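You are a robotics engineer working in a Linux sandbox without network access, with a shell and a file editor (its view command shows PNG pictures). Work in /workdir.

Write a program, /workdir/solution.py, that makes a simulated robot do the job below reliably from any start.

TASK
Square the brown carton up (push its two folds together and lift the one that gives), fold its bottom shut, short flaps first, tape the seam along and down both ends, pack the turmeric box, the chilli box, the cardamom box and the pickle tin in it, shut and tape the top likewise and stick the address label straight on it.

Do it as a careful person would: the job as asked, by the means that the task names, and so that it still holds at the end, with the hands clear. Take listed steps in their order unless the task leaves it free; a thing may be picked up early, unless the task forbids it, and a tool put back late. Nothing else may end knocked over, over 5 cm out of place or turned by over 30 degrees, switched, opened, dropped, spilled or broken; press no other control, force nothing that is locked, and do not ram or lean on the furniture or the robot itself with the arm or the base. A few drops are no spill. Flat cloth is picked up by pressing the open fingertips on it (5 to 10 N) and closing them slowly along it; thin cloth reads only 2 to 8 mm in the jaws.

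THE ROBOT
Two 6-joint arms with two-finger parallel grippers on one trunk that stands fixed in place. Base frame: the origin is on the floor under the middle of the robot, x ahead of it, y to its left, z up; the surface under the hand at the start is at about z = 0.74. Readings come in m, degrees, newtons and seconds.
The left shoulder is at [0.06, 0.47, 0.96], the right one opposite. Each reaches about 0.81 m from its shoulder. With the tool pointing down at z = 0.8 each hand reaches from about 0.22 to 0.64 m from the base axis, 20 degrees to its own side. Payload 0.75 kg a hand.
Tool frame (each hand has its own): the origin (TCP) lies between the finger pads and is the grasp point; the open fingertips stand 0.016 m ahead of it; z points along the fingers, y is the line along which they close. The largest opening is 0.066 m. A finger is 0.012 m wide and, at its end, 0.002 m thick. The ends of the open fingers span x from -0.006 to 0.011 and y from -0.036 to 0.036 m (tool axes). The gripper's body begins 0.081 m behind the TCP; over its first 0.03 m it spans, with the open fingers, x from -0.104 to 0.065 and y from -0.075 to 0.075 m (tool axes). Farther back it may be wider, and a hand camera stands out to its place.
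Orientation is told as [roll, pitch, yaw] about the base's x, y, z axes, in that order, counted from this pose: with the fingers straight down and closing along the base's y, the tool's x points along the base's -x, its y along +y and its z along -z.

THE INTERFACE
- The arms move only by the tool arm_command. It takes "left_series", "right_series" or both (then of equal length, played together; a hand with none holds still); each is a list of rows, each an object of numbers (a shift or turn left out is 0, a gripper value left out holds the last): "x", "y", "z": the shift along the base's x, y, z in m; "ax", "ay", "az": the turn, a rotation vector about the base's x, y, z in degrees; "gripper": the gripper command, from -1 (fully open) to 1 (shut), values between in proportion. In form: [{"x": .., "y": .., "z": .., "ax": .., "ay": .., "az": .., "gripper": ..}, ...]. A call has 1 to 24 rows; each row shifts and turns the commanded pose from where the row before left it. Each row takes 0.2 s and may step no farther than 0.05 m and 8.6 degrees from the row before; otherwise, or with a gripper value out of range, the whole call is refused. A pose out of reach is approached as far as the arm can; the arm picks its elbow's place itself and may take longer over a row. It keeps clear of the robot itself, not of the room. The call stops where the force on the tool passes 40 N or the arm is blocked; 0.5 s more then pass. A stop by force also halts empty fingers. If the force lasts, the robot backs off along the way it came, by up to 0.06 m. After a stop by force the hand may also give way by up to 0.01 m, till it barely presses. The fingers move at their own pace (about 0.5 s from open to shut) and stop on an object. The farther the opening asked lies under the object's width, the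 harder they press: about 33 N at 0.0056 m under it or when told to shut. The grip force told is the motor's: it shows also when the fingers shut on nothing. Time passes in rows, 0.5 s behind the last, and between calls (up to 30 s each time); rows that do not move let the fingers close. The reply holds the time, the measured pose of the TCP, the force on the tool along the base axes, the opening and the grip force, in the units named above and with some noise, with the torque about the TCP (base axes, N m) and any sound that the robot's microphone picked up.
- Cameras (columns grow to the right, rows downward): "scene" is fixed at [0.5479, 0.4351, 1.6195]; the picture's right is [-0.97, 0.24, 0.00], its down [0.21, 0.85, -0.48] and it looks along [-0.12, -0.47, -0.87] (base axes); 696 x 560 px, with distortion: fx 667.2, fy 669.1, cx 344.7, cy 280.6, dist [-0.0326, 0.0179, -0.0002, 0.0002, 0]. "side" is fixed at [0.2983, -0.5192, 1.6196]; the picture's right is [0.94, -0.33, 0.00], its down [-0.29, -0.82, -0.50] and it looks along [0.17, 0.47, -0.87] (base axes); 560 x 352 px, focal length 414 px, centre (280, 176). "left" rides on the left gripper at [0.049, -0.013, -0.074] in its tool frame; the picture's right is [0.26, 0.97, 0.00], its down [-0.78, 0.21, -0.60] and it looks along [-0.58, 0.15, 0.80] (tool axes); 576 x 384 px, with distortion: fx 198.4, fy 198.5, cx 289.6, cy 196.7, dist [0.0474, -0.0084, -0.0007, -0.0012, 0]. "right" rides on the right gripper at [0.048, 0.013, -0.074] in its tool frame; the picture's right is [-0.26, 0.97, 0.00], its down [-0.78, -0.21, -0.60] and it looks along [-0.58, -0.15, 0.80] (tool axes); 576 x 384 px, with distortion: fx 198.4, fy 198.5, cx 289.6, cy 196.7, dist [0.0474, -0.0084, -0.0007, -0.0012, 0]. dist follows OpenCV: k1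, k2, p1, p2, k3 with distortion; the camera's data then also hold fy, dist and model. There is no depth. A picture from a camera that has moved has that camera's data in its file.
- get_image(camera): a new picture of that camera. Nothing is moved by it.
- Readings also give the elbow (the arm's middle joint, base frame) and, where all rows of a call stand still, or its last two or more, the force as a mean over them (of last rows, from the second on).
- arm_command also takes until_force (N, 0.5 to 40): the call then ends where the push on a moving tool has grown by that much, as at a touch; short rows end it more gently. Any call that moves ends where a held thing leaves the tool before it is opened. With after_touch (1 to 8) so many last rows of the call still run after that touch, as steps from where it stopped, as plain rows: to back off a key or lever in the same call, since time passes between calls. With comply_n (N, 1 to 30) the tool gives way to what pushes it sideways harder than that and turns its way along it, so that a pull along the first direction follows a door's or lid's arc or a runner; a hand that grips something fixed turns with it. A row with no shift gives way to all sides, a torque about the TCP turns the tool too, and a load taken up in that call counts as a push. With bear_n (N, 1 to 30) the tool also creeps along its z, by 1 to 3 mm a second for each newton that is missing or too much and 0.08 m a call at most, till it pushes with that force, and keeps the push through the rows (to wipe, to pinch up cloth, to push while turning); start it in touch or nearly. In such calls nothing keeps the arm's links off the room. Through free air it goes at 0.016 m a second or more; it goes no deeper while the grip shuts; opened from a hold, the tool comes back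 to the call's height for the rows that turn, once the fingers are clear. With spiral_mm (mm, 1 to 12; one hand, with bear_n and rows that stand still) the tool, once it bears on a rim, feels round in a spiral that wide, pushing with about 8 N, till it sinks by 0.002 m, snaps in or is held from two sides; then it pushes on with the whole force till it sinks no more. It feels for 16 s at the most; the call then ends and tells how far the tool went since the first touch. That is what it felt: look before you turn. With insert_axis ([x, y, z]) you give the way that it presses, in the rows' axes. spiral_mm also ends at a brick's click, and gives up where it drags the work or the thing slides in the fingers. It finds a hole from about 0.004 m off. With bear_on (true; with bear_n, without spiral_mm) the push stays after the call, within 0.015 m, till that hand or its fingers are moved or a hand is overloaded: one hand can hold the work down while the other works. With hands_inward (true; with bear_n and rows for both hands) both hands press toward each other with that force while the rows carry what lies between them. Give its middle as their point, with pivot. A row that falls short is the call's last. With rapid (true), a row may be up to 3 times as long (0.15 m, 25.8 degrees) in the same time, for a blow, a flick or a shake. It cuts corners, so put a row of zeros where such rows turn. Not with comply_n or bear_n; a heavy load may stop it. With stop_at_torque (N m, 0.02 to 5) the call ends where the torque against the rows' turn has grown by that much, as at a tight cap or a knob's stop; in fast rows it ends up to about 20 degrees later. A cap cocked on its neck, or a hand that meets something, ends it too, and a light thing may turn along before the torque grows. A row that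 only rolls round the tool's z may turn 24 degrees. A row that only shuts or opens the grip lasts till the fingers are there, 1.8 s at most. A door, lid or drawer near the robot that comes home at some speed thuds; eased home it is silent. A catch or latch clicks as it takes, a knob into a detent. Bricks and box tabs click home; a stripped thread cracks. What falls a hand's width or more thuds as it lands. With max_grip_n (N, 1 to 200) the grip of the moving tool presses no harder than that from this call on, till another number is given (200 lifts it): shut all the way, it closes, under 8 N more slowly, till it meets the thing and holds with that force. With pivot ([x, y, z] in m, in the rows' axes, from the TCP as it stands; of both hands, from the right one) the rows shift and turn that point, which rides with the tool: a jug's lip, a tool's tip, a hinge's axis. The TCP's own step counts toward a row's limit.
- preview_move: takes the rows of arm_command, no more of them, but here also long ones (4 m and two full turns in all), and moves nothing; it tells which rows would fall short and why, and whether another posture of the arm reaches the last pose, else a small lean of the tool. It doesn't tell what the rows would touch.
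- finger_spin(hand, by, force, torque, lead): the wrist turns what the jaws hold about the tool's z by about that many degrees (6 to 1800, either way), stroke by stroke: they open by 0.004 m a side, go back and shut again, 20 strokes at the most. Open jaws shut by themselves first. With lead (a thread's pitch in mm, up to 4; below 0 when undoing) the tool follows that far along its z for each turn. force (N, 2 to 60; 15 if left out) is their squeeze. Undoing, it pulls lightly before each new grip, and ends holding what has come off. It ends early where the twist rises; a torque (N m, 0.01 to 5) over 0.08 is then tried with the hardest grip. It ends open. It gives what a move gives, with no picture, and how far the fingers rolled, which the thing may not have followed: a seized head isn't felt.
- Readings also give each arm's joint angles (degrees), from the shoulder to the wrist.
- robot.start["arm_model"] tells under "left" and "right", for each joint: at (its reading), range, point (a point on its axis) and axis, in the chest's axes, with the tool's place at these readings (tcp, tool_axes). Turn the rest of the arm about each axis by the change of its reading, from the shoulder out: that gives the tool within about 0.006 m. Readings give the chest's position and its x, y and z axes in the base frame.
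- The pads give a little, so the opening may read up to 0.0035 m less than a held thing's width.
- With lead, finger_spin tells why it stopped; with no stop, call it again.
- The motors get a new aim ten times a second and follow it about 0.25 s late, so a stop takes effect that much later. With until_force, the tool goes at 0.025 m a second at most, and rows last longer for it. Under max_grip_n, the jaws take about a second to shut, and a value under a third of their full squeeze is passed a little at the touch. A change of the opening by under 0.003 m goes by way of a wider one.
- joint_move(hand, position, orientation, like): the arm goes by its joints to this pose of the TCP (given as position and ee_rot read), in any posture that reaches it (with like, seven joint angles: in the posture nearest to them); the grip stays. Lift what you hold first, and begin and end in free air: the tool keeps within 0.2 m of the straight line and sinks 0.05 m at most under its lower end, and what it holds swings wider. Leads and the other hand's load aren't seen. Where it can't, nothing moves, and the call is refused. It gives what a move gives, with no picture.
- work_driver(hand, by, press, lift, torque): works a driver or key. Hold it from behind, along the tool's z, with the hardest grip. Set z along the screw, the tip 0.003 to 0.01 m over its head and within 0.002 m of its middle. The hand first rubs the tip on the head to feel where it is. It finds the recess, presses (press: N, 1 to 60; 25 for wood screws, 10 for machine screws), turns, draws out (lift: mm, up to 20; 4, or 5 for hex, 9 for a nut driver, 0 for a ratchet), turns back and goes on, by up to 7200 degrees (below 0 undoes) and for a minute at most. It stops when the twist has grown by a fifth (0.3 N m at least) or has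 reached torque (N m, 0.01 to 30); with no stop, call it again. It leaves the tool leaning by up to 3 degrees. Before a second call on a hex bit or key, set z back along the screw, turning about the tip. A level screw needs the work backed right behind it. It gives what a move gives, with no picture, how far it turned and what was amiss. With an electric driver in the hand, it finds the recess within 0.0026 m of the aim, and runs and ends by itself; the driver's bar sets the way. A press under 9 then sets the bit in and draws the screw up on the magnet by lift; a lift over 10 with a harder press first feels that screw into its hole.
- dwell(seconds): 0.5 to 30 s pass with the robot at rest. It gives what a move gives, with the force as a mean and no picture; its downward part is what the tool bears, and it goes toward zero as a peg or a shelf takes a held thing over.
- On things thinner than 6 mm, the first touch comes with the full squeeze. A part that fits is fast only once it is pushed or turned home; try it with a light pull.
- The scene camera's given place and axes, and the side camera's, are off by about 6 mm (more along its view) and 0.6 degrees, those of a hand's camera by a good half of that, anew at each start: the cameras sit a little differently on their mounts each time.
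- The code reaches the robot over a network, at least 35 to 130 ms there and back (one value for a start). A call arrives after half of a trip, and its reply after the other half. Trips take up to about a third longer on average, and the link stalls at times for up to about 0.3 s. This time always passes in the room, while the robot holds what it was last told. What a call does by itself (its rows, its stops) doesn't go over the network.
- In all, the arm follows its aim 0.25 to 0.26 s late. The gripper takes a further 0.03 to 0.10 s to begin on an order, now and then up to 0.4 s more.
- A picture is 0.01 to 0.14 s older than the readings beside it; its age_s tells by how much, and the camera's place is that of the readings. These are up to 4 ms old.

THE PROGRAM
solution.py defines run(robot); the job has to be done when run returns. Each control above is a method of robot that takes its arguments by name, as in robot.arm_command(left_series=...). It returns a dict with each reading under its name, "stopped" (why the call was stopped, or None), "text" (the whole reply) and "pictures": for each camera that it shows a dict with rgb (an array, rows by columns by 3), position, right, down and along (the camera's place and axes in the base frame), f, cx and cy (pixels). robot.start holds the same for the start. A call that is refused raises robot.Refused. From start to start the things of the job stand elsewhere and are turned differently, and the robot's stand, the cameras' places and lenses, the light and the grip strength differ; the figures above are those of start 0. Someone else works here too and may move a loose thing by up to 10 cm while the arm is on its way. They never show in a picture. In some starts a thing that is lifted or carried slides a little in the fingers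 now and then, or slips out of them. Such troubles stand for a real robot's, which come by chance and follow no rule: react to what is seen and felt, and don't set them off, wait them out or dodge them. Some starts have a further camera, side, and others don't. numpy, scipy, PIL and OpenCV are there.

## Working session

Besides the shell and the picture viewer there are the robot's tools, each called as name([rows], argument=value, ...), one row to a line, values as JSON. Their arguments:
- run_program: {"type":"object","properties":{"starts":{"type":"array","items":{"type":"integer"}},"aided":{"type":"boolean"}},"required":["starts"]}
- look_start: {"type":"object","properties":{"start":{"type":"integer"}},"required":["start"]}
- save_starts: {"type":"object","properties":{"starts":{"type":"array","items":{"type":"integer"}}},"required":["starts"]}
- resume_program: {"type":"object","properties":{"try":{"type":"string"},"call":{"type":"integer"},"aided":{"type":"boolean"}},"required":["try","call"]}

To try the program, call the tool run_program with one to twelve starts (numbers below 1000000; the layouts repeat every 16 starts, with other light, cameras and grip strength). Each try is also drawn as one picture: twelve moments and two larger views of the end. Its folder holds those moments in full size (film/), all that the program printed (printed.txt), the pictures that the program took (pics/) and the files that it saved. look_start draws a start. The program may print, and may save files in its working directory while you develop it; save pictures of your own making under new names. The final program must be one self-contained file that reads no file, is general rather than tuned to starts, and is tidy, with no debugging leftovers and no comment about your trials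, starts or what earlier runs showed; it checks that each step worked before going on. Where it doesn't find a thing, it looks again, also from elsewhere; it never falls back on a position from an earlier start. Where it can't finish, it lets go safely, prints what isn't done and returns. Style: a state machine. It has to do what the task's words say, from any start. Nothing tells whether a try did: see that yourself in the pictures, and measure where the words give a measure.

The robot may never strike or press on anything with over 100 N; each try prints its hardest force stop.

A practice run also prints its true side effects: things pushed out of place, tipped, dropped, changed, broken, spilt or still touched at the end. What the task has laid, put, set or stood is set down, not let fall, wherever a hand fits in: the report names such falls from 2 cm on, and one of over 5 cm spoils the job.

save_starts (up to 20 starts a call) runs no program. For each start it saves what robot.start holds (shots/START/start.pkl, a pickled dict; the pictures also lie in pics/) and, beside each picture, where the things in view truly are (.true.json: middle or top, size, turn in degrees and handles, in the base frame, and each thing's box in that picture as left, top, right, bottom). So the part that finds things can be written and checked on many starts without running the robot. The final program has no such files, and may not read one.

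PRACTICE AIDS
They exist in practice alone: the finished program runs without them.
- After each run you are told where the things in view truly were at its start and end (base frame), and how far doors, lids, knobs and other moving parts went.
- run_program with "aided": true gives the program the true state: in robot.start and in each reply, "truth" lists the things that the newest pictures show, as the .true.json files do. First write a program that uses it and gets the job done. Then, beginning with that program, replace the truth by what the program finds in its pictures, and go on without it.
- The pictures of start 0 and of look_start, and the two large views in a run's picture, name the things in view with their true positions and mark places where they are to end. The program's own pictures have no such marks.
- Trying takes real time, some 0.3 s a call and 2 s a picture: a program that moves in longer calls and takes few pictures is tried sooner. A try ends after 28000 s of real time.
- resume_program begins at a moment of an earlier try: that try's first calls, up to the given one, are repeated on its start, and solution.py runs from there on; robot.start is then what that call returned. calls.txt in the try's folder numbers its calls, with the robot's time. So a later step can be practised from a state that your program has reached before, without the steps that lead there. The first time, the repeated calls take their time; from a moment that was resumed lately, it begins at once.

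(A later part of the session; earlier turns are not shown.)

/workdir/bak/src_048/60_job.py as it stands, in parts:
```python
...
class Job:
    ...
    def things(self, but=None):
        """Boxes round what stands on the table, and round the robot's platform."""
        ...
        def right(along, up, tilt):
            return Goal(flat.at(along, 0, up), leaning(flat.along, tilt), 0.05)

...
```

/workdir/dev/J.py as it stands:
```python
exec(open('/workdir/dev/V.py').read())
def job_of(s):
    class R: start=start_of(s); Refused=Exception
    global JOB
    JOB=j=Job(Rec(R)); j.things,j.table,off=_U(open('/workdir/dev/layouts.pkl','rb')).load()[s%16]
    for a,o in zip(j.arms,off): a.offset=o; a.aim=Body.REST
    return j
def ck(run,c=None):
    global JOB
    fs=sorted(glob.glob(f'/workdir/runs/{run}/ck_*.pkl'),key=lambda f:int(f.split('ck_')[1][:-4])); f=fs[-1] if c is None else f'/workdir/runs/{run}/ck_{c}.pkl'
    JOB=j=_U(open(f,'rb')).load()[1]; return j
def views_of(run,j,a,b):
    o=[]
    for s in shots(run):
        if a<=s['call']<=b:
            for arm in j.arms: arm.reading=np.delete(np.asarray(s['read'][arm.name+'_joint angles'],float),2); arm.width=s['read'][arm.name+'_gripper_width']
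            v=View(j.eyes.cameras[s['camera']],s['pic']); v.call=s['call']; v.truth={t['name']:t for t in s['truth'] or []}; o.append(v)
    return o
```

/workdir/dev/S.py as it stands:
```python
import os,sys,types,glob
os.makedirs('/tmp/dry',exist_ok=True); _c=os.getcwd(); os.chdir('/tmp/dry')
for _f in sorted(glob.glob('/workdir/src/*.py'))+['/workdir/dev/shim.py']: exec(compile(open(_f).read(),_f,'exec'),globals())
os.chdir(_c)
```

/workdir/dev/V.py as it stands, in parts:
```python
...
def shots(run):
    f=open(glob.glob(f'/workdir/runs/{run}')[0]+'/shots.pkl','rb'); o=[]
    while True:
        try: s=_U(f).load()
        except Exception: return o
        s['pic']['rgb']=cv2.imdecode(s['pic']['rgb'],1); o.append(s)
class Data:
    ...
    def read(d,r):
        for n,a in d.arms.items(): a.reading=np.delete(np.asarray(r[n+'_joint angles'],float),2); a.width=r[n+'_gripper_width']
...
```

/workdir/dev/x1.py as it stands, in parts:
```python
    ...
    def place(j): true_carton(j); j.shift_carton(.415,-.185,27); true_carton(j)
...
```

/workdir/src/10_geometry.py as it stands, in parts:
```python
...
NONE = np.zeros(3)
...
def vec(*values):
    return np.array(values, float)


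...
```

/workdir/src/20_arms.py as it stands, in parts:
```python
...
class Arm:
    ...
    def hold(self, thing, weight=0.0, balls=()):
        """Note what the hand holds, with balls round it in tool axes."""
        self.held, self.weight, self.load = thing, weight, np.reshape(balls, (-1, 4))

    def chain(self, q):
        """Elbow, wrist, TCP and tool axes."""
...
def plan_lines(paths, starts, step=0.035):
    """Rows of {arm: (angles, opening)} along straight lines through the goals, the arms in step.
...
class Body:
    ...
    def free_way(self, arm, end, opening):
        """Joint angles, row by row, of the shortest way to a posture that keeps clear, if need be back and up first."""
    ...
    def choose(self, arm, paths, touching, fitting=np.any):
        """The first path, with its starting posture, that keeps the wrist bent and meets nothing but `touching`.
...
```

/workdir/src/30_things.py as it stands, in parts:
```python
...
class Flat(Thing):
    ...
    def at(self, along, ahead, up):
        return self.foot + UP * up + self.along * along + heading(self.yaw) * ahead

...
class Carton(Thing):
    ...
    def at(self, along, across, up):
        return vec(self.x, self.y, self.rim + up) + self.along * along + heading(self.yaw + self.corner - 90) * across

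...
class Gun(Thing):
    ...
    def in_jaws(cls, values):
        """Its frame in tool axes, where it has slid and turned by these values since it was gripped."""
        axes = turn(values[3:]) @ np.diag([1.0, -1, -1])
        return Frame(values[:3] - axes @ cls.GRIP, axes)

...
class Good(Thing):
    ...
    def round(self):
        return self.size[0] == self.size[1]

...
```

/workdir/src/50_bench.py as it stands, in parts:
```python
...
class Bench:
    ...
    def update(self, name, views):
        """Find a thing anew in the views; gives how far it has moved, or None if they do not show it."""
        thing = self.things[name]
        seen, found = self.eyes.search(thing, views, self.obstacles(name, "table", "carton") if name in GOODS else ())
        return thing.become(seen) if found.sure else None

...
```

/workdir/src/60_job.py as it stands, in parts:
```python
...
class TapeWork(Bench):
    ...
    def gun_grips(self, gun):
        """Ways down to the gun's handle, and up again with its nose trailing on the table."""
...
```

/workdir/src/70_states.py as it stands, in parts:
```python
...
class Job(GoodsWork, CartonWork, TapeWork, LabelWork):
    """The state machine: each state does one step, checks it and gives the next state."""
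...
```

```bash
cd /workdir && cat src/40_sight.py; cat dev/V.py dev/ed.py dev/dry.sh
```

```text
# ---------------------------------------------------------------- sight

def ramp(value, low, high):
    return np.clip((value - low) / (high - low), 0, 1)


# How well a colour fits each kind, from 0 to 1. It is given by its logarithmic brightness, its
# red over green and its green over blue, each less that of the table.
KINDS = {
    "card": lambda v, r, y: (ramp(r * 0.65 + y * 0.75, 0.09, 0.19) * ramp(r, 0.02, 0.07) * ramp(r, 0.6, 0.5)
                             * ramp(y, 0.9, 0.7) * ramp(v, -1.9, -1.6)),
    "tape": lambda v, r, y: ramp(r * 0.5 + y * 0.85, 0.36, 0.5) * ramp(r, 0.85, 0.7) * ramp(r, 0.1, 0.2),
    "red": lambda v, r, y: ramp(r - 0.6 * np.maximum(y, 0), 0.2, 0.55) * ramp(v, -2.6, -2.3),
    "yellow": lambda v, r, y: ramp(y - 1.8 * np.maximum(r, 0), 0.1, 0.45) * ramp(r, -0.15, -0.05) * ramp(v, -2.2, -1.9),
    "green": lambda v, r, y: ramp(-r, 0.12, 0.35) * ramp(y, -0.2, -0.05) * ramp(v, -2.4, -2.1),
    "tin": lambda v, r, y: ramp(-y - r * 0.5, 0.03, 0.13) * ramp(-r, 1.2, 1.0),
    "paper": lambda v, r, y: ramp(v, -0.65, -0.3) * ramp(r * 0.65 + y * 0.75, 0.14, 0.02),
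    "dark": lambda v, r, y: ramp(-v, 0.45, 0.75) * ramp(r * 0.65 + y * 0.75, 0.06, -0.02) * ramp(r, -0.5, -0.35)
    * ramp(y, -0.65, -0.5),
    "table": lambda v, r, y: ramp(np.hypot(r, y), 0.12, 0.07) * ramp(v, -0.6, -0.4),
}

Marks = namedtuple("Marks", "solid local pixels normals sigma tried")


class Camera:
    """How a camera truly sits, as a shift and turn in its own axes, and the table's colour in it."""
    SPREAD = vec(0.006, 0.006, 0.01, 0.6, 0.6, 0.6)

    def __init__(self, name, arm=None):
        self.name, self.arm = name, arm
        self.seat, self.white = np.zeros(6), None
        self.spread = self.SPREAD * (0.6 if arm else 1)

    def balance(self, views, points):
        """Take the commonest light, pale colour at the points as the table's."""
        seen = [(view, view.project(points)) for view in views if view.camera is self]
        colours = np.log(np.vstack([cv2.blur(view.colours(pixels), (2, 2))[view.holds(pixels)]
                                    for view, pixels in seen]) + 6)
        tints = colours - colours.mean(axis=1, keepdims=True)
        tinted, blue = np.ptp(tints, axis=1), colours[:, 2]
        chosen = tinted < np.median(tinted[blue >= np.percentile(blue, 75)]) + 0.12
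        chosen &= blue > np.percentile(blue, 90) - 0.3
        unclipped = colours.max(axis=1) < np.log(256)
        if unclipped[chosen].mean() > 0.1:
            chosen &= unclipped
        self.white = np.median(tints[chosen], axis=0) + np.median(colours[chosen].mean(axis=1))


class View:
    """One picture."""

    def __init__(self, camera, picture):
        self.camera = camera
        self.rgb = np.asarray(picture["rgb"], np.float32)
        self.given = vec(*picture["position"]), np.column_stack([picture[k] for k in ("right", "down", "along")])
        self.focal = vec(picture["f"], picture.get("fy", picture["f"]))
        self.centre = vec(picture["cx"], picture["cy"])
        self.lens = vec(*picture.get("dist", np.zeros(5)))
        if camera.arm:
            self.angles = camera.arm.reading
            self.hand_as_read = camera.arm.chain(self.angles)[2:]
        self.locate()

    def locate(self):
        """Work out the true place and axes from the present calibration."""
        place, axes = self.given
        if self.camera.arm:
            self.hand = self.camera.arm.chain(self.angles + self.camera.arm.offset)[2:]
            twist = self.hand[1] @ self.hand_as_read[1].T
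            place, axes = self.hand[0] + twist @ (place - self.hand_as_read[0]), twist @ axes
        self.place, self.axes = place + axes @ self.camera.seat[:3], axes @ turn(self.camera.seat[3:])

    def project(self, points):
        seen = (points - self.place) @ self.axes
        x, y = np.moveaxis(seen[..., :2] / np.maximum(seen[..., 2:], 1e-3), -1, 0)
        k1, k2, p1, p2, k3 = self.lens
        r2 = np.minimum(x * x + y * y, 4)
        gain, xy = 1 + r2 * (k1 + r2 * (k2 + r2 * k3)), np.clip(x * y, -2, 2)
        return self.centre + self.focal * np.stack([x * gain + 2 * p1 * xy + p2 * (r2 + 2 * np.minimum(x * x, 4)),
                                                    y * gain + 2 * p2 * xy + p1 * (r2 + 2 * np.minimum(y * y, 4))], -1)

    def holds(self, pixels, margin=3):
        return np.all((pixels > margin) & (pixels < vec(*self.rgb.shape[1::-1]) - 1 - margin), axis=-1)

    def colours(self, pixels):
        """The colours at a table of pixel places."""
        return cv2.remap(self.rgb, np.clip(pixels, -9, 9999).astype(np.float32), None, cv2.INTER_LINEAR,
                         borderMode=cv2.BORDER_REPLICATE)

    def likeness(self, kind, colours):
        red, green, blue = np.moveaxis(np.log(colours + 6) - self.camera.white, -1, 0)
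        return KINDS[kind]((red + green + blue) / 3, red - green, green - blue)

    def deeper_brown(self, points, outwards):
        """For rows of four points on a face of card: by how much the inner two are the browner; NaN where hidden."""
        pixels = self.project(points)
        colours = self.colours(pixels)
        brown = np.log((colours[..., 0] + 6) / (colours[..., 2] + 6))
        plain = self.holds(pixels) & (self.likeness("card", colours) + self.likeness("tape", colours) > 0.6)
        facing = unit(self.place - points[0, 0]) @ outwards > 0.2
        return np.where(plain.all(axis=1) & facing, brown[:, 1:3].min(axis=1) - brown[:, ::3].mean(axis=1), np.nan)

    def outline(self, solids):
        """Points on the outline of the coloured solids: solid, place in it, place, tangent and way out."""
        found = []
        for index, (kind, solid) in enumerate(solids):
            spacing = max(0.003, 4 * norm(solid.middle - self.place) / self.focal[0], solid.half.max() / 15)
            local, tangents = solid.outline(self.place, spacing)
            points = solid.at(local)
            out = np.cross(tangents, points - self.place)
            out *= (np.sign(np.sum(out * (points - solid.middle), axis=1)) / np.linalg.norm(out, axis=1))[:, None]
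            free = self.holds(self.project(points))
            for other_kind, other in solids:
                if other is not solid and other_kind == kind:
                    free &= ~other.hit(self.place, points + out * 0.001)
            found.append((np.full(free.sum(), index), local[free], points[free], tangents[free], out[free]))
        return [np.concatenate(column) for column in zip(*found)]

    def find_edges(self, solids, reach):
        """Look across the solids' outline, as far as `reach`, for where their colour ends."""
        solid, local, points, tangents, out = self.outline(solids)
        if not len(solid):
            return Marks(solid, local, local[:, :2], local[:, :2], local[:, 0], 0)
        pixels = self.project(points)
        normals = (self.project(points + tangents * 1e-4) - pixels)[:, ::-1] * vec(1, -1)
        normals /= np.linalg.norm(normals, axis=1, keepdims=True) + 1e-12
        scale = np.sum((self.project(points + out * 1e-4) - pixels) * normals, axis=1) / 1e-4
        normals, scale = normals * np.sign(scale)[:, None], np.abs(scale)
        stride = normals * np.maximum(0.5, reach * scale / 12)[:, None]
        colours = self.colours(pixels[:, None] + np.arange(-18, 19)[:, None] * stride[:, None])
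        like, dark = np.zeros(colours.shape[:2]), self.likeness("dark", colours)
        kinds = np.array([kind for kind, _ in solids])[solid]
        for kind in set(kinds):
            like[kinds == kind] = self.likeness(kind, colours[kinds == kind])
        steps = np.arange(-12, 13)
        fall = np.stack([like[:, k + 13:k + 18].mean(axis=1) - like[:, k + 19:k + 24].mean(axis=1) for k in steps], 1)
        shiny = np.log(colours[kinds == "tin"] + 20)  # shows any colour, so any sharp step counts
        fall[kinds == "tin"] = np.tanh(np.linalg.norm(shiny[:, 4:-8] - shiny[:, 8:-4], axis=2) / 0.4)
        best = np.argmax(fall - np.abs(steps) / 60, axis=1)
        rows, window = np.arange(len(best))[:, None], best[:, None] + np.arange(13)
        near = colours[rows, window]
        contrast = near[:, :4].mean(axis=1) - near[:, -4:].mean(axis=1)
        slope = np.maximum(np.einsum("nkc,nc->nk", near[:, 1:-3] - near[:, 3:-1], contrast), 0) ** 2 + 1e-6
        pixels = pixels + stride * (steps[best] + slope @ np.arange(-4, 5) / slope.sum(axis=1))[:, None]
        within, without = dark[:, 12:18].mean(axis=1), dark[:, 19:25].mean(axis=1)
        clear = np.select([kinds == "paper", kinds == "tin"], [within < 0.8, without < 0.5], within + without < 0.5)
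        good = (fall[rows[:, 0], best] > 0.4) & self.holds(pixels)
        good &= (kinds == "paper") | (dark[rows, window[:, 8:]].mean(axis=1) < 0.4)
        return Marks(solid[good], local[good], pixels[good], normals[good], np.hypot(0.5, scale[good] * 0.0008),
                     int(np.sum(clear | good)))

    def misfit(self, solids, marks):
        """How far the solids' outline lies from the marks, in standard errors."""
        middles, spans = (np.array(column)[marks.solid] for column in zip(*[(s.middle, s.axes * s.half) for _, s in solids]))
        pixels = self.project(middles + np.einsum("nij,nj->ni", spans, marks.local))
        return np.sum((pixels - marks.pixels) * marks.normals, axis=1) / marks.sigma


class Fit(namedtuple("Fit", "values doubt support count")):
    """Values with their standard errors; the share of the outline in plain view, and the points, that lie on edges."""

    @property
    def merit(self):
        return self.count * self.support

    @property
    def sure(self):
        return self.support > 0.5 and self.count >= 20 and self.doubt[:2].max() < 0.003


def fit(build, start, spread, views, reaches, guess=None):
    """Adjust the values that `build` makes coloured solids from, till their outlines lie on edges in the views."""
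    start, spread = np.asarray(start, float), np.asarray(spread, float)
    moved = np.zeros(len(start)) if guess is None else (guess - start) / spread
    for reach in reaches:
        solids = build(start + moved * spread)
        marks = [view.find_edges(solids, reach) for view in views]

        def misfit(change):
            changed = build(start + (moved + change) * spread)
            return np.concatenate([view.misfit(changed, m) for view, m in zip(views, marks)])
        errors, change = misfit(0), np.zeros(len(start))
        slopes = np.column_stack([(misfit(d) - errors) / 0.01 for d in np.eye(len(start)) * 0.01])
        for tolerance in np.geomspace(reach / 0.0015, max(1.5, reach / 0.008), 6):
            weights = 0.15 / (1 + ((errors + slopes @ change) / tolerance) ** 2) ** 2
            normal = (slopes.T * weights) @ slopes + np.eye(len(start))
            change = -np.linalg.solve(normal, (slopes.T * weights) @ errors + moved)
        moved += change
    count = int(np.sum(np.abs(errors + slopes @ change) < 2.5))
    return Fit(start + moved * spread, np.sqrt(np.diag(np.linalg.inv(normal))) * spread,
               count / (sum(m.tried for m in marks) + 5), count)



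class Eyes:
    """The cameras, and finding things with them."""
    CELL = 0.004  # of the maps that are searched

    def __init__(self, body):
        self.body = body
        arms = {arm.name: arm for arm in body.arms}
        self.cameras = {name: Camera(name, arms.get(name))
                        for name in sorted({"scene", *arms, *body.robot.start["pictures"]})}

    def look(self, *arms, fixed=True):
        """New views from the hands of these arms and from the fixed cameras."""
        return [View(camera, self.body.robot.get_image(camera=name)["pictures"][name])
                for name, camera in self.cameras.items() if (camera.arm in arms if camera.arm else fixed)]

    def balance(self, views, points):
        for camera in self.cameras.values():
            camera.balance(views, points)

    def grid(self, area, height):
        x, y = np.meshgrid(*[np.arange(low, high, self.CELL) for low, high in area])
        return np.dstack([x, y, np.full(x.shape, height)])

    @staticmethod
    def overlay(views, points, kind):
        """What the views agree on at a grid of points: a colour, and edges as numbers of twice their slope's angle."""
        colour, edges, plain, held = 0, 0, 0.3, 0.5
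        for view in views:
            pixels = view.project(points)
            colours, inside = view.colours(pixels), view.holds(pixels)
            weight = inside * (1 if kind in ("tin", "paper") else 1 - view.likeness("dark", colours))
            down, across = np.gradient(np.log(colours + 20), axis=(0, 1))
            edge = np.sum((across + 1j * down) ** 2, axis=2)
            colour, plain = colour + weight * view.likeness(kind, colours), plain + weight
            edges, held = edges + inside * edge / (np.abs(edge) + 0.01), held + inside
        return colour / plain - 0.3 * ramp(plain, 0.3, 1), edges / held

    def find_table(self, things, views):
        """The table's near and left edge: the plainest straight lines beyond the things on it."""
        height, near, left = things[0].table, min(thing.x for thing in things), max(thing.y for thing in things)
        points = self.grid(((0.16, near - 0.01), (-0.7, left)), height)
        lines = self.overlay(views, points, "card")[1].real.mean(axis=0)
        near = points[0, lines.argmax(), 0] if lines.max() > 0.2 else near - 0.03
        points = self.grid(((near, near + 0.2), (left + 0.02, left + 0.3)), height)
        lines = -self.overlay(views, points, "card")[1].real.mean(axis=1)
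        return Table(height, near, points[lines.argmax(), 0, 1] if lines.max() > 0.12 else left + 0.03)

    def guesses(self, thing, views, others=()):
        """Where the views, laid over each other at the thing's height, show its colour and outline; best first."""
        kind, patch = thing.patch()
        points = self.grid(thing.AREA, patch.middle[2] + (0 if kind == "card" else patch.half[2]))
        colour, edges = self.overlay(views, points, kind)
        free = np.all([box.distance(points) > 0.01 for box in others] + [points[..., 0] > 0], axis=0)
        reach = self.CELL * (norm(patch.half[:2]) // self.CELL + 3)
        near, found = self.grid([(-reach, reach + 1e-6)] * 2, 0), []
        for yaw in thing.YAWS:
            turned = replace(thing, x=0, y=0, yaw=yaw)
            patch = turned.patch()[1]
            face = ramp(-patch._replace(middle=NONE, half=patch.half + UP).distance(near), -self.CELL, self.CELL)
            down, across = np.gradient(face)
            rim = (across + 1j * down) ** 2
            score = free * (cv2.filter2D(colour, -1, face / face.sum()) / 2 + (
                cv2.filter2D(edges.real, -1, rim.real) + cv2.filter2D(edges.imag, -1, rim.imag)) / np.abs(rim).sum())
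            x, y, _ = points[np.unravel_index(score.argmax(), score.shape)] - patch.middle
            found.append((score.max(), replace(turned, x=x, y=y)))
        return [guess for _, guess in sorted(found, key=lambda item: -item[0])]

    @staticmethod
    def refine(thing, views, reaches=(0.016, 0.008, 0.004)):
        found = fit(lambda values: thing.with_values(values).solids(), thing.values, thing.SPREAD, views, reaches)
        return thing.with_values(found.values), found

    def search(self, thing, views, others=()):
        """The thing where it fits the views best, and that fit."""
        near, found = self.refine(thing, views)
        if found.sure and found.support > 0.75:
            return near, found
        fits = [self.refine(guess, views, (0.03, 0.016, 0.008, 0.004))
                for guess in [thing] + self.guesses(thing, views, others)[:7]]
        far, best = max(fits, key=lambda pair: pair[1].merit)
        if best.merit < 1.1 * found.merit:
            return near, found
        return replace(far, yaw=thing.yaw + wrap(far.yaw - thing.yaw, 180)), best

    def calibrate(self, things, views, reaches):
        """Fit the joints' offsets, the cameras' seats, the table's height and the things to all views at once."""
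        arms, cameras = self.body.arms, list(self.cameras.values())

        def placed(values):
            parts = iter(np.split(values, np.cumsum([6] * (2 + len(cameras)) + [3] * len(things))))
            for arm in arms:
                arm.offset = next(parts)
            for camera in cameras:
                camera.seat = next(parts)
            for view in views:
                view.locate()
            return [replace(thing.with_values(part), table=values[-1]) for thing, part in zip(things, parts)]
        known = ([(np.zeros(6), arm.OFFSET_SPREAD, arm.offset) for arm in arms]
                 + [(np.zeros(6), camera.spread, camera.seat) for camera in cameras]
                 + [(thing.values, thing.SPREAD, thing.values) for thing in things] + [([TABLE], [0.004], [things[0].table])])
        start, spread, guess = map(np.concatenate, zip(*known))
        found = fit(lambda values: [solid for thing in placed(values) for solid in thing.solids()],
                    start, spread, views, reaches, guess)
        return placed(found.values), found


exec(open('/workdir/dev/S.py').read())
def start_of(s): return pickle.load(open(f'/workdir/shots/{s}/start.pkl','rb'))
def truth_of(s):
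    T={}
    for ss in (s,s%16,s%16+16):
        for f in glob.glob(f'/workdir/shots/{ss}/pics/*.true.json'):
            for t in json.load(open(f))['things']: T.setdefault(t['name'],t)
    return T
PAL={'table':(90,90,90),'dark':(0,0,0),'steel':(0,200,200),'card':(170,120,60),'tape':(255,130,0),'red':(255,0,0),'yellow':(255,255,0),'green':(0,255,0),'blue':(0,0,255)}
def classes(v,kinds=('table','steel','dark','card','tape','red','yellow','green','blue')):
    o=np.full(v.rgb.shape,200.,np.float32)
    for k in kinds: a=v.likeness(k,v.rgb)[...,None]; o=o*(1-a)+a*vec(*PAL[k])
    return o
def tile(ims,cols,out='/workdir/v/a.png',sc=1):
    ims=[cv2.resize(np.float32(i),None,fx=sc,fy=sc,interpolation=cv2.INTER_AREA) for i in ims]; H=max(i.shape[0] for i in ims);W=max(i.shape[1] for i in ims); M=np.zeros(((len(ims)+cols-1)//cols*H,cols*W,3),np.uint8)
    for k,i in enumerate(ims): M[k//cols*H:k//cols*H+i.shape[0],k%cols*W:k%cols*W+i.shape[1]]=np.clip(i,0,255)
    cv2.imwrite(out,M[:,:,::-1]); print(M.shape)
def draw(v,solids,reach=.004,sc=2,crop=None):
    im=np.uint8(255*(np.clip(cv2.resize(v.rgb,None,fx=sc,fy=sc,interpolation=cv2.INTER_CUBIC),0,255)/255)**.8).copy(); P=v.project(v.outline(solids)[2])
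    for p in P: cv2.circle(im,tuple(np.int32((p+.5)*sc)),1,(0,0,255),-1)
    for p in v.find_edges(solids,reach).pixels: cv2.circle(im,tuple(np.int32((p+.5)*sc)),1,(255,0,255),-1)
    if crop and len(P):
        c=(P.min(0)+P.max(0))/2*sc; h=max(np.ptp(P,axis=0).max()*sc/2+15*sc,30); im=cv2.resize(cv2.getRectSubPix(im,(int(2*h),int(2*h)),tuple(map(float,c))),(crop,crop),interpolation=cv2.INTER_AREA)
    elif crop: im=cv2.resize(im,(crop,crop),interpolation=cv2.INTER_AREA)
    return im
def true_things(s):
    T=truth_of(s); o={}
    t=T.get('brown carton')
    if t: c=vec(*t['centre']); yaw=t['yaw']+90; b=c-heading(yaw+90)*.12
    else: t=T['brown carton left wall']; yaw=wrap(bearing(vec(*t['centre'])-T['brown carton back wall']['centre'])-90); b=vec(*t['centre'])-heading(yaw+90)*.155
    o['flat']=Flat(b[0],b[1],yaw,.74)
    for n in GOODS: t=T[n]; o[n]=Good(*t['centre'][:2],t['yaw'],.74,n)
    t=T['address label']; o['feeder']=Feeder(*t['centre'][:2],t['yaw']+90,.74)
    return o
def shots(run):
    f=open(glob.glob(f'/workdir/runs/{run}')[0]+'/shots.pkl','rb'); o=[]
    while True:
        try: s=_U(f).load()
        except Exception: return o
        s['pic']['rgb']=cv2.imdecode(s['pic']['rgb'],1); o.append(s)
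class Data:
    """views of a recorded run"""
    def __init__(d,run):
        d.S=shots(run); d.start=s=int(run.split('start')[1]); d.T={}; f=glob.glob(f'/workdir/runs/{run}/start.pkl')
        class R: start=start_of(0)
        d.body=Body(R,None); d.eyes=Eyes(d.body); d.arms={a.name:a for a in d.body.arms}; d.cams=d.eyes.cameras; d.first=[]; d.views=[]
        for s in d.S:
            d.read(s['read']); v=View(d.cams[s['camera']],s['pic']); v.truth={t['name']:t for t in s['truth'] or []}; v.call=s['call']; v.read=s['read']; d.views.append(v); d.T.update(v.truth)
    def read(d,r):
        for n,a in d.arms.items(): a.reading=np.delete(np.asarray(r[n+'_joint angles'],float),2); a.width=r[n+'_gripper_width']
def crop(v,p,r,n=160):
    c=v.project(np.array([p]))[0]; h=r*v.focal[0]/max((p-v.place)@v.axes[:,2],.02)
    if not v.holds(c,0) or (p-v.place)@v.axes[:,2]<.02: return None
    return cv2.resize(cv2.getRectSubPix(np.uint8(v.rgb),(int(2*h)+1,)*2,tuple(map(float,c))),(n,n),interpolation=cv2.INTER_CUBIC)
def calibrated(run):
    d=Data(run); O,C,W=pickle.load(open('/workdir/dev/cal.pkl','rb'))[d.start]
    for n in O: d.arms[n].offset=O[n]
    for n in C: d.cams[n].seat=C[n]; d.cams[n].white=W[n]
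    for v in d.views+d.first: v.locate()
    return d
import glob
def sub(a,b):
    hits=[(f,open(f).read()) for f in glob.glob('/workdir/src/*.py')]; hits=[(f,s) for f,s in hits if a in s]
    assert len(hits)==1 and hits[0][1].count(a)==1,(a,[(f,s.count(a)) for f,s in hits]); f,s=hits[0]; open(f,'w').write(s.replace(a,b))
def redef(name,new):
    """replace a whole def (with its decorators) by new text"""
    import ast
    found=[]
    for f in glob.glob('/workdir/src/*.py'):
        s=open(f).read()
        for top in ast.parse(s).body:
            for n,full in [(top,getattr(top,'name',''))]+[(m,top.name+'.'+getattr(m,'name','')) for m in (top.body if isinstance(top,ast.ClassDef) else [])]:
                if full==name or full.endswith('.'+name): found.append((f,s,n))
    assert len(found)==1,(name,len(found)); f,s,n=found[0]; L=s.split('\n'); a=min([n.lineno]+[d.lineno for d in n.decorator_list])-1
    new=new.strip('\n'); L[a:n.end_lineno+(0 if new else 1)]=new.split('\n') if new else []; open(f,'w').write('\n'.join(L))
#!/bin/bash
cd /workdir; export OMP_NUM_THREADS=1 OPENBLAS_NUM_THREADS=1; printf '%s\n' "$@" | xargs -P2 -I{} sh -c 'python3 dev/dry2.py {} 2>&1 | uniq | head -${H:-4} | sed "s/^/{}: /" | cut -c1-330'
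```

```bash
cd /workdir && sed -n '/== tape/,$p' runs/053_start0/log.txt | cut -c1-220; echo; sed -n '/== tape/,$p' runs/053_start9/log.txt | cut -c1-220
```

```text
== tape call 169 t 258.8 cpu 19
   a 172 take_gun:1580 r (418 -533 832) e(0 -2 0) [-8 16 116 -3 51 163] 10.8s
  see 175 gun moved 0.5 Gun (370 -540) yaw 10.0 sup 0.70 n 253 doubt (4 3) cpu 0.3  | true (455 -506 769) y10.0 t0
   m 176 take_gun:1581 | r (416 -529 760) e(-2 2 -2) F[3 0 3] w50.3 q5=38
   m 177 take_gun:1582 | r (415 -530 759) e(-3 1 -3) F[4 -1 5] w21.7 q5=38
   m 178 take_gun:1588 | r (406 -529 959) e(1 0 -5) F[0 -1 -9] w21.6 q5=118
  see_gun_in_hand 186 ('(187 33 43)', '[-1 -17 0]') cpu 0.1
  XX Trouble('the right arm has no way to the carton') ['tape:1832', 'draw_tape:1640', 'reach_one:1196', 'reach:1187', 'approach:519']
== recover call 186 t 284.6 cpu 20
== END call 186 t 284.6

== tape call 207 t 292.8 cpu 24
   a 210 take_gun:1580 r (473 -686 832) e(0 -2 0) [-28 32 89 -1 62 133] 10.0s
  see 213 gun moved 1.4 Gun (427 -700) yaw 17.4 sup 0.67 n 194 doubt (5 3) cpu 0.3  | true (504 -659 769) y17.0 t0
   m 214 take_gun:1581 | r (471 -684 762) e(-2 0 -1) F[2 -1 4] w50.4 q5=52
   m 215 take_gun:1582 | r (471 -684 761) e(-3 0 -1) F[0 -2 4] w21.7 q5=52
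   m 216 take_gun:1588 | r (374 -633 965) e(3 -2 1) F[0 0 -9] w21.7 q5=106
  see_gun_in_hand 224 ('(190 33 20)', '[0 -9 0]') cpu 0.2
   a 226 draw_tape:1640 r (494 -346 882) e(0 1 -1) [-4 -2 125 -60 -36 52] 2.6s
  see 230 carton moved 0.7 Carton (415 -202) yaw 28.7 corner 89.3 flaps [91 92 88 86] sup 0.65 n 330 doubt (3 5) cpu 1.1  | true (331 -244 876) y-62.0 t90 bbf=88 fbf=90 lbf=90 lw=88 rbf=91
  heard 231 rip, rip
   m 231 draw_tape:1642 | r (470 -302 959) e(-4 10 5) F[1 -1 -10] w21.7 q5=-25
   m 232 draw_tape:1643 | r (467 -292 947) e(5 -2 5) F[5 -2 9] w21.7 q5=-21
  heard 233 rip, rip, rip
   m 233 draw_tape:1646 | r (420 -217 946) e(1 -6 5) F[6 1 5] w21.7 q5=-8
   m 234 draw_tape:1651 | l (423 -82 959) e(-4 1 1) F[-10 9 1] w10.4 q5=59
   m 236 draw_tape:1653 | l (436 -106 939) e(1 0 4) F[8 -7 16] w10.3 q5=59
  heard 237 rip, rip
   m 237 draw_tape:1654 | r (376 -124 947) e(5 -1 5) F[-1 -6 5] w21.7 q5=-25
  heard 238 rip, rip
  heard 239 rip
   m 239 draw_tape:1655 | r (362 -104 895) e(12 -21 3) F[-2 5 0] w24.6 q5=-60
  heard 240 snap
   m 240 draw_tape:1656 | r (326 -37 985) e(5 -6 2) F[0 -2 -9] w22.5 q5=-51
   m 241 draw_tape:1658 | l (457 -21 983) e(1 -2 3) F[13 -8 0] w10.4 q5=66
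   m 249 put_gun_back:1604 | r (470 -683 771) e(-3 2 -2) F[1 0 -1] w21.7 q5=53
   m 250 put_gun_back:1607 | r (469 -684 761) e(-4 2 -1) F[2 -1 6] w21.7 q5=51
   m 251 put_gun_back:1608 | r (469 -684 759) e(-4 2 -3) F[2 0 2] w49.7 q5=51
   m 252 put_gun_back:1609 | r (471 -684 831) e(-2 1 -2) F[0 0 -5] w49.7 q5=61
== check_tape call 252 t 380.1 cpu 27
   a 255 tape_gaps:1665 l (354 -87 995) e(1 1 1) [62 26 75 1 35 1] 5.8s
   a 259 tape_gaps:1665 r (476 -315 991) e(-1 1 -2) [2 29 71 40 104 -118] 11.0s
  see 263 carton moved 3.7 Carton (413 -199) yaw 28.5 corner 89.6 flaps [91 90 91 85] sup 0.69 n 464 doubt (3 3) cpu 1.1  | true (330 -241 876) y-62.0 t90 bbf=90 fbf=90 lbf=89 lw=88 rbf=91
  tape_gaps 263 [] cpu 1.4
== turn call 263 t 396.9 cpu 28
   a 267 carry_carton:1436 l (341 -65 857) e(1 -2 1) [62 38 109 4 -44 -2] 6.8s
   a 270 carry_carton:1436 r (487 -333 854) e(-1 1 -1) [-2 45 76 44 96 45] 7.5s
  see 274 carton moved 0.5 Carton (413 -199) yaw 28.4 corner 89.4 flaps [92 90 88 86] sup 0.71 n 426 doubt (3 4) cpu 1.1  | true (330 -241 876) y-62.0 t90 bbf=90 fbf=90 lbf=89 lw=88 rbf=91
   m 275 carry_carton:1437 | l (351 -90 853) e(-3 0 -2) F[-8 12 4] w60.0 q5=-39 | r (474 -312 857) e(1 -4 1) F[12 -8 -2] w60.1 q5=92
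   m 277 carry_carton:1438 | l (444 -91 855) e(4 5 -9) F[-11 18 1] w59.5 q5=-45 | r (442 -348 870) e(2 -4 5) F[0 -7 -5] w59.6 q5=71
   m 278 carry_carton:1440 | l (441 -74 807) e(1 2 -7) F[12 -10 -5] w59.5 q5=-43 | r (439 -364 817) e(-1 0 3) F[-6 1 2] w59.6 q5=66
   m 279 carry_carton:1441 | l (441 -53 830) e(1 2 -5) F[9 -10 -4] w59.5 q5=-43 | r (441 -386 840) e(1 -1 5) F[-1 0 -5] w59.6 q5=69
  see 283 carton moved 7.1 Carton (440 -223) yaw -2.1 corner 92.3 flaps [1 1 1 2] sup 0.77 n 356 doubt (3 3) cpu 0.1  | true (522 -226 792) y-92.0 t90 bbf=90 fbf=90 lbf=89 lw=88 rbf=89
== pack call 286 t 438.2 cpu 30
== END call 286 t 438.2
```

```bash
cd /workdir; ls bak bak/src_048; grep -n "def take_gun" -A42 bak/src_048/*.py | cut -d- -f2- | cut -c1-190 | head -90; sed -n 176,187p runs/053_start0/calls.txt | cut -c1-250
```

```text
bak:
shim.py
shim_old.py
src_048
x1.py

bak/src_048:
10_geometry.py
20_arms.py
30_things.py
60_job.py
bak/src_048/60_job.py:168:    def take_gun(self):
169-        body, arm, gun = self.body, self.right, self.gun
170-        arm.point = NONE
171-        path = body.approach(arm, *self.gun_grips(), fitting=lambda q: q[4] > 0 and q[5] > 0)
172-        body.move(right=path[1], step=0.012)
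173-        body.move(right=Goal(opening=0))
174-        arm.weight = gun.WEIGHT / 2
175-        body.move(right=path[2:], step=0.02)
176-        arm.weight = gun.WEIGHT
177-        self.gun_way = arm.aim, path
178-        self.gun_in_hand = Gun(gun.GRIP * vec(-1, 1, 1), np.diag([1.0, -1, -1]))
179-        self.see_gun_in_hand()
180-        arm.point = self.gun_in_hand.at(gun.ROLLER)
181-        arm.load = np.array([(*self.gun_in_hand.at(ball[:3]), ball[3]) for ball in gun.BALLS])
182-        for q in self.GUN_HANGING:
183-            body.swing(arm, q)
184-
185-    GUN_HANGING = vec(10, -10, 105, -70, 70, 80), vec(0, -15, 115, -70, -30, 70)
186-
187-    def put_gun_back(self):
188-        body, arm = self.body, self.right
189-        above, path = self.gun_way
190-        for q in self.GUN_HANGING[::-1] + (above,):
191-            body.swing(arm, q)
192-        arm.point = NONE
193-        body.correct(arm)
194-        body.move(right=[goal._replace(place=goal.place + UP * 0.01) for goal in path[-2:0:-1]], step=0.015)
195-        arm.weight = 0.0
196-        body.move(right=path[1], step=0.004)
197-        body.move(right=Goal(opening=0.05))
198-        body.move(right=path[0], step=0.02)
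199-        arm.point, arm.load = FINGERTIP, arm.load[:0]
200-
201-    def roller(self, along, up, lean, push_along=0.0, push_up=0.0):
202-        """The roller's axis over the seam, with the handle leaning towards the left end."""
203-        c = self.carton
204-        nose = -UP * cos(lean) - c.along * sin(lean)
205-        axes = np.column_stack([nose, np.cross(-c.across, nose), -c.across])
206-        return Goal(c.at(along, 0, up), axes @ self.gun_in_hand.axes.T, None, c.along * push_along + UP * push_up)
207-
208-    def tape(self):
209-        body, c, roller = self.body, self.carton, self.roller
210-        self.see_carton()
176 272.0 s arm_command
177 273.5 s arm_command
178 276.7 s arm_command
179 280.3 s arm_command
180 282.4 s arm_command
181 283.6 s joint_move
182 284.6 s arm_command
183 284.7 s get_image
184 284.8 s get_image
185 284.9 s get_image
186 285.0 s get_image
```

```bash
cd /workdir && ls runs | tail -22; ls runs/048_start0; grep -n -i "gun" runs/048_start0/log.txt | cut -c1-230 | head -40
```

```text
050_start4
050_start5
050_start6
050_start7
050_start8
050_start9
051_start0
051_start1
051_start10
051_start12
051_start13
051_start14
051_start15
051_start5
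052_start0
052_start10
052_start12
052_start13
053_start0
053_start15
053_start3
053_start9
calls.txt
ck_back2.pkl
ck_cut2.pkl
ck_gun2.pkl
ck_held2.pkl
ck_label.pkl
ck_packed.pkl
ck_placed2.pkl
ck_short2.pkl
film
film.png
log.txt
pics
printed.txt
shots.pkl
solution.py
5:* see call 168 t 283.2  lbf=89 lw=89 rbf=89 | carton [0.48, -0.225, 0.792] y-89.0 t90 | pe gun [0.461, -0.507, 0.769] y9.0 t0
122:* see call 352 t 536.7  | carton [0.476, -0.228, 0.793] y-91.0 t90 | pe gun [0.461, -0.507, 0.769] y9.0 t0
127:* see call 365 t 556.2  bbf=90 lbf=89 lw=89 rbf=89 | carton [0.493, -0.143, 0.792] y-63.0 t90 | pe gun [0.461, -0.507, 0.769] y9.0 t0
143:* see call 392 t 583.8  bbf=90 fbf=90 lbf=89 ltf=93 lw=89 rbf=89 rtf=91 | carton [0.494, -0.146, 0.792] y-63.0 t90 | pe gun [0.461, -0.507, 0.769] y9.0 t0
150:* see call 404 t 600.4  bbf=90 btf=69 fbf=90 lbf=89 ltf=88 lw=89 rbf=89 rtf=91 | carton [0.492, -0.149, 0.792] y-64.0 t90 | pe gun [0.461, -0.507, 0.769] y9.0 t0
154:* fold left call 411 t 609.2  btf=70 fbf=90 ftf=70 ltf=88 lw=89 rbf=89 rtf=91 | carton [0.491, -0.15, 0.792] y-64.0 t90 | pe gun [0.461, -0.507, 0.769] y9.0 t0
157:* creased call 415 t 613.3  btf=70 fbf=90 ftf=34 ltf=88 lw=89 rbf=89 rtf=91 | carton [0.49, -0.15, 0.792] y-64.0 t90 | pe gun [0.461, -0.507, 0.769] y9.0 t0
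161:* straddle call 423 t 628.4  btf=70 fbf=90 ftf=55 ltf=88 lw=89 rbf=89 rtf=91 | carton [0.49, -0.15, 0.792] y-64.0 t90 | pe gun [0.461, -0.507, 0.769] y9.0 t0
164:* held call 427 t 632.5  btf=82 fbf=90 ftf=79 ltf=89 lw=89 rtf=91 | carton [0.49, -0.15, 0.792] y-64.0 t90 | pe gun [0.461, -0.507, 0.769] y9.0 t0
168:* gun call 434 t 648.3  btf=86 fbf=90 ftf=84 ltf=89 lw=89 rtf=91 | carton [0.49, -0.15, 0.792] y-64.0 t90 | pe gun [0.43, -0.499, 0.917] y26.0 t53
173:== checkpoint gun2 call 439 t 657.0
174:* see call 443 t 657.0  btf=87 ftf=85 ltf=89 lw=89 rtf=91 | carton [0.49, -0.15, 0.792] y-64.0 t90 | pe gun [0.51, -0.394, 1.154] y56.0 t95
190:* free call 471 t 725.5  btf=90 rtf=91 | carton [0.49, -0.149, 0.792] y-64.0 t90 | pe gun [0.468, -0.504, 0.769] y9.0 t0
202:* hover call 489 t 750.7  btf=90 ftf=89 ltf=89 lw=89 rtf=91 | carton [0.49, -0.149, 0.792] y-64.0 t90 | pe gun [0.468, -0.504, 0.769] y9.0 t0
205:* laid call 491 t 754.2  btf=90 ftf=89 ltf=89 lw=89 rtf=91 | carton [0.49, -0.149, 0.792] y-64.0 t90 | pe gun [0.468, -0.504, 0.769] y9.0 t0
208:* left off call 499 t 766.6  btf=90 ftf=89 ltf=89 lw=89 rtf=91 | carton [0.49, -0.147, 0.792] y-63.0 t90 | pe gun [0.468, -0.504, 0.769] y9.0 t0
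```

```bash
cd /workdir && cat > /tmp/a.py <<'E'
exec(open('/workdir/dev/J.py').read())
for run,c in (('053_start0',186),('053_start3',None),('053_start15',None),('053_start9',224)):
    j=ck(run)
    S=shots(run)
    if c is None: c=S[-1]['call']
    V=views_of(run,j,c-3,c)
    T={}
    for v in V: T.update(v.truth)
    h=j.right.hand
    t=T.get('red tape gun')
    print(run,c,'hand',h.place.round(3),'z',h.axes[:,2].round(2),'x',h.axes[:,0].round(2),'tool tilt',np.degrees(np.arccos(-h.axes[2,2])).round(1), {k:t[k] for k in t if k not in('box',)} if t else None)
    if t: print('   centre in tool', ((vec(*t['centre'])-h.place)@h.axes).round(3))
j=ck('053_start0'); a=j.right
for q in (vec(-8,0,100,0,118,150),)+Job.HANGING:
    ax=a.chain(q)[3]; print(q,'nose dir',ax[:,0].round(2),'z',ax[:,2].round(2),'y',ax[:,1].round(2))
E
python3 /tmp/a.py
```

```text
053_start0 186 hand [ 0.512 -0.374  1.209] z [0.88 0.47 0.  ] x [-0.02  0.04 -1.  ] tool tilt 90.1 {'name': 'red tape gun', 'centre': [0.515, -0.384, 1.155], 'size': [0.307, 0.125, 0.058], 'yaw': 38.0, 'tilt': 107, 'foot_top_z': [0.998, 1.313], 'handles': [[0.484, -0.387, 1.245]]}
   centre in tool [ 0.053 -0.013 -0.002]
053_start3 213 hand [ 0.512 -0.373  1.207] z [ 0.88  0.47 -0.  ] x [-0.03  0.04 -1.  ] tool tilt 89.7 {'name': 'red tape gun', 'centre': [0.524, -0.383, 1.151], 'size': [0.307, 0.125, 0.058], 'yaw': 38.0, 'tilt': 108, 'foot_top_z': [0.994, 1.308], 'handles': [[0.492, -0.387, 1.241]]}
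   centre in tool [ 0.056 -0.017  0.006]
053_start15 204 hand [ 0.512 -0.375  1.208] z [ 0.88  0.47 -0.  ] x [-0.02  0.04 -1.  ] tool tilt 89.9 {'name': 'red tape gun', 'centre': [0.525, -0.386, 1.151], 'size': [0.307, 0.125, 0.058], 'yaw': 38.0, 'tilt': 107, 'foot_top_z': [0.993, 1.309], 'handles': [[0.495, -0.388, 1.241]]}
   centre in tool [ 0.056 -0.018  0.007]
053_start9 224 hand [ 0.511 -0.374  1.209] z [0.88 0.48 0.  ] x [-0.02  0.04 -1.  ] tool tilt 90.0 {'name': 'red tape gun', 'centre': [0.512, -0.394, 1.155], 'size': [0.307, 0.125, 0.058], 'yaw': 44.0, 'tilt': 100, 'foot_top_z': [0.996, 1.313], 'handles': [[0.492, -0.39, 1.248]]}
   centre in tool [ 0.053 -0.02  -0.009]
[ -8.   0. 100.   0. 118. 150.] nose dir [ 0.75  0.4  -0.53] z [-0.61  0.09 -0.79] y [ 0.27 -0.91 -0.31]
[ 10. -10. 105. -70.  70.  80.] nose dir [-0.29  0.23 -0.93] z [ 0.46 -0.82 -0.35] y [ 0.84  0.53 -0.13]
[  0. -15. 115. -70. -30.  70.] nose dir [-0.    0.04 -1.  ] z [0.88 0.47 0.02] y [-0.47  0.88  0.04]
```

```bash
cd /workdir && grep -n "def gun_grips" -A14 bak/src_048/60_job.py | cut -c1-170; grep -n "GRIP" bak/src_048/30_things.py; sed -n 165,176p runs/048_start0/log.txt | cut -c1-260; cat > /tmp/a.py <<'E'
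exec(open('/workdir/dev/J.py').read())
for run,c in (('053_start0',169),('053_start9',207)):
    j=ck(run,c); a=j.right; b=j.body; gun=j.things['gun']; a.point=NONE
    path,q=b.choose(a,j.gun_grips(gun),'gun',j.wrist_for_gun)
    rows=[r[a][0] for r in plan_lines({a:path},{a:q})]
    a.aim=rows[-1]; print(run,'end lift',a.aim.round())
    jaws=gun.in_jaws(np.zeros(6)); a.hold(j.things.pop('gun'),4,[(*jaws.at(ball[:3]),ball[3]) for ball in gun.BALLS])
    for q in j.HANGING:
        way=b.free_way(a,q,.02); a.aim=q
        print([int(np.degrees(np.arccos(-a.chain(p)[3][2,2]))) for p in way])
E
python3 /tmp/a.py
```

```text
157:    def gun_grips(self):
158-        """Ways down to the gun's handle and up again with its nose trailing on the table."""
159-        gun = self.gun
160-        for aside in (0, 4, 8, 12, 16):
161-            nose, place = about_z(aside) @ gun.axes[:, 0], gun.at(gun.GRIP)
162-            inwards = (self.right.shoulder - place) * vec(1, 1, 0)
163-            inwards -= unit(inwards) * 0.35
164-            path = [Goal(place + inwards * a / 50 + UP * (0.195 * sin(a) - 0.022 * (1 - cos(a))),
165-                         about_z(a / 3) @ tool_axes(-nose * sin(a) - UP * cos(a), nose)) for a in (0, 15, 30, 50)]
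166-            yield [Goal(place + UP * 0.07, path[0].axes, 0.05)] + path + [Goal(path[-1].place + UP * 0.06)]
167-
168-    def take_gun(self):
169-        body, arm, gun = self.body, self.right, self.gun
170-        arm.point = NONE
171-        path = body.approach(arm, *self.gun_grips(), fitting=lambda q: q[4] > 0 and q[5] > 0)
68:    GRIP, WEIGHT = vec(0.048, 0, -0.007), 4.0
85:    GRIP_HEIGHT = 0.025
102:        tcp = vec(self.x, self.y, self.floor + self.GRIP_HEIGHT + lift) - towards * hold.behind
   l [ 0.389 -0.117  0.858] e [10 -1 31] [-3 -2  0] F [ 2 -2 12] q [58 44 70  8 23 -6] w 0.0657
   r [ 0.448 -0.322  0.86 ] e [-2 -2 -2] [0 0 1] F [-9  1  5] q [ -3  56  78  62 114 -65] w 0.0124
== checkpoint held2 call 428 t 633.3
* gun call 434 t 648.3  btf=86 fbf=90 ftf=84 ltf=89 lw=89 rtf=91 | carton [0.49, -0.15, 0.792] y-64.0 t90 | pe gun [0.43, -0.499, 0.917] y26.0 t53
   l [ 0.387 -0.117  0.854] e [ 7 -1 27] [-3 -2  0] F [ 1 -1 10] q [58 44 70  8 23 -6] w 0.0654
   r [ 0.405 -0.532  0.958] e [ 0 -2 -5] [0 1 0] F [-1  0 -8] q [  2  30  79 -25 118 156] w 0.0216
  roller [ 0.188   0.0325 -0.007 ] [0.1969 0.0331 0.0042]
  jm [  2 -13   0 112 -73 -10  75] [  3 -12   0 112 -74 -10  75] 1.2
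== checkpoint gun2 call 439 t 657.0
* see call 443 t 657.0  btf=87 ftf=85 ltf=89 lw=89 rtf=91 | carton [0.49, -0.15, 0.792] y-64.0 t90 | pe gun [0.51, -0.394, 1.154] y56.0 t95
   l [ 0.387 -0.117  0.853] e [ 7 -1 25] [-3 -2  0] F [ 2 -1  9] q [58 44 70  8 23 -6] w 0.0654
   r [ 0.497 -0.338  1.015] e [-2 -1 -6] [0 1 0] F [ 4  0 -4] q [  0 -14 114 -73 -28  73] w 0.0216
053_start0 end lift [  1.  29.  80. -22. 116. 153.]
[47, 46, 45, 44, 45, 45, 47, 48, 51, 53, 56, 59, 62, 66, 69]
[69, 70, 71, 72, 74, 76, 78, 80, 82, 85, 88, 91]
053_start9 end lift [-10.  23.  91. -33. 104. 139.]
[48, 48, 48, 48, 49, 51, 53, 55, 57, 60, 63, 66, 69]
[69, 70, 71, 72, 74, 76, 78, 80, 82, 85, 88, 91]
```

```bash
cd /workdir && grep -h "pe gun" runs/04[1-7]_start0/log.txt | grep -v " t0$" | sed 's/ [a-z]*=[0-9]*//g; s/| carton[^|]*//' | cut -c1-160 | head -40; grep -n "def see_gun_in_hand" -A16 bak/shim_old.py bak/src_048/*.py | cut -c1-220 | head -40
```

```text
* see call 101 t 183.9  | pe gun [0.457, -0.509, 0.904] y10.0 t24
* end call 131 t 228.1  | pe gun [0.473, -0.345, 1.029] y-48.0 t94
* gun call 99 t 176.0  | pe gun [0.426, -0.5, 0.918] y26.0 t47
* see call 105 t 184.7  | pe gun [0.513, -0.39, 1.156] y163.0 t88
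* released call 117 t 201.9  | pe gun [0.441, -0.276, 1.051] y117.0 t90
* see call 105 t 184.7  | pe gun [0.505, -0.395, 1.16] y110.0 t90
* released call 119 t 204.4  | pe gun [0.429, -0.272, 1.053] y86.0 t94
* see call 105 t 184.7  | pe gun [0.505, -0.395, 1.16] y110.0 t90
* released call 118 t 204.7  | pe gun [0.426, -0.269, 1.073] y96.0 t94
* see call 108 t 184.7  | pe gun [0.505, -0.395, 1.16] y109.0 t90
```

```bash
cd /workdir && grep -n "def swing" -A26 bak/src_048/20_arms.py | cut -c1-170 | head -50; for s in 3 15; do sed -n '/== tape/,$p' runs/053_start$s/log.txt | cut -c1-200 | head -7; done
```

```text
287:    def swing(self, arm, end, opening=None):
288-        """Go through free air to a posture, by a higher way where things lie between."""
289-        width = max(arm.width, opening or 0)
290-
291-        def raised(q, height):
292-            place, axes = arm.pose(q)[:2]
293-            inwards = unit((arm.shoulder - place) * vec(1, 1, 0))
294-            for nearer in (0, 0.05, 0.1):
295-                for p in arm.postures(Goal(place + UP * height + inwards * nearer, axes)):
296-                    if np.abs(p - q).max() < 60:
297-                        return p
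298-            return q + vec(0, -110 * height, 0, 0, 0, 0)
299-
300-        ways = [[]] + [way for h in (0.06, 0.13, 0.22) for a, b in [(raised(arm.aim, h), raised(end, h))]
301-                       for way in ([a], [b], [a, b], [a, self.REST, b])]
302-        needed = min(0.03, self.room(arm, arm.aim, width), self.room(arm, end, width)) - 0.003
303-        best = None
304-        for way in ways:
305-            rows = plan_swing(arm, [arm.aim] + way + [end])
306-            room = min(self.room(arm, q, width) for q in rows)
307-            if best is None or room > best[0]:
308-                best = room, rows
309-            if room >= needed:
310-                break
311-        if best[0] < min(needed, 0.005):
312-            raise Trouble("no free way for the %s arm" % arm.name)
313-        bent = np.array([abs(q[4] - arm.offset[4]) > 14 for q in best[1]])
== tape call 196 t 300.7 cpu 21
   a 199 take_gun:1580 r (464 -501 833) e(-1 0 0) [-3 22 106 -3 52 156] 11.5s
  see 202 gun moved 1.1 Gun (419 -519) yaw 20.7 sup 0.60 n 154 doubt (5 4) cpu 0.3  | true (503 -467 769) y21.0 t0
   m 203 take_gun:1581 | r (462 -501 761) e(-2 0 -1) F[0 0 3] w50.7 q5=41
   m 204 take_gun:1582 | r (462 -501 760) e(-3 0 -2) F[1 0 6] w21.6 q5=41
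   m 205 take_gun:1588 | r (411 -496 961) e(2 1 -2) F[1 0 -10] w21.5 q5=113
  see_gun_in_hand 213 ('(188 32 45)', '[0 -17 0]') cpu 0.1
== tape call 187 t 270.3 cpu 25
   a 190 take_gun:1580 r (464 -534 832) e(0 0 -1) [-10 23 105 1 52 166] 10.5s
  see 193 gun moved 0.6 Gun (417 -538) yaw 4.1 sup 0.67 n 218 doubt (5 3) cpu 0.3  | true (510 -514 769) y4.0 t0
   m 194 take_gun:1581 | r (460 -535 761) e(-4 -1 -1) F[1 0 3] w50.5 q5=41
   m 195 take_gun:1582 | r (459 -535 760) e(-5 -1 -2) F[-3 0 3] w21.7 q5=41
   m 196 take_gun:1588 | r (409 -528 961) e(3 -3 -3) F[1 1 -9] w21.7 q5=116
  see_gun_in_hand 204 ('(189 35 46)', '[0 -16 1]') cpu 0.2
```

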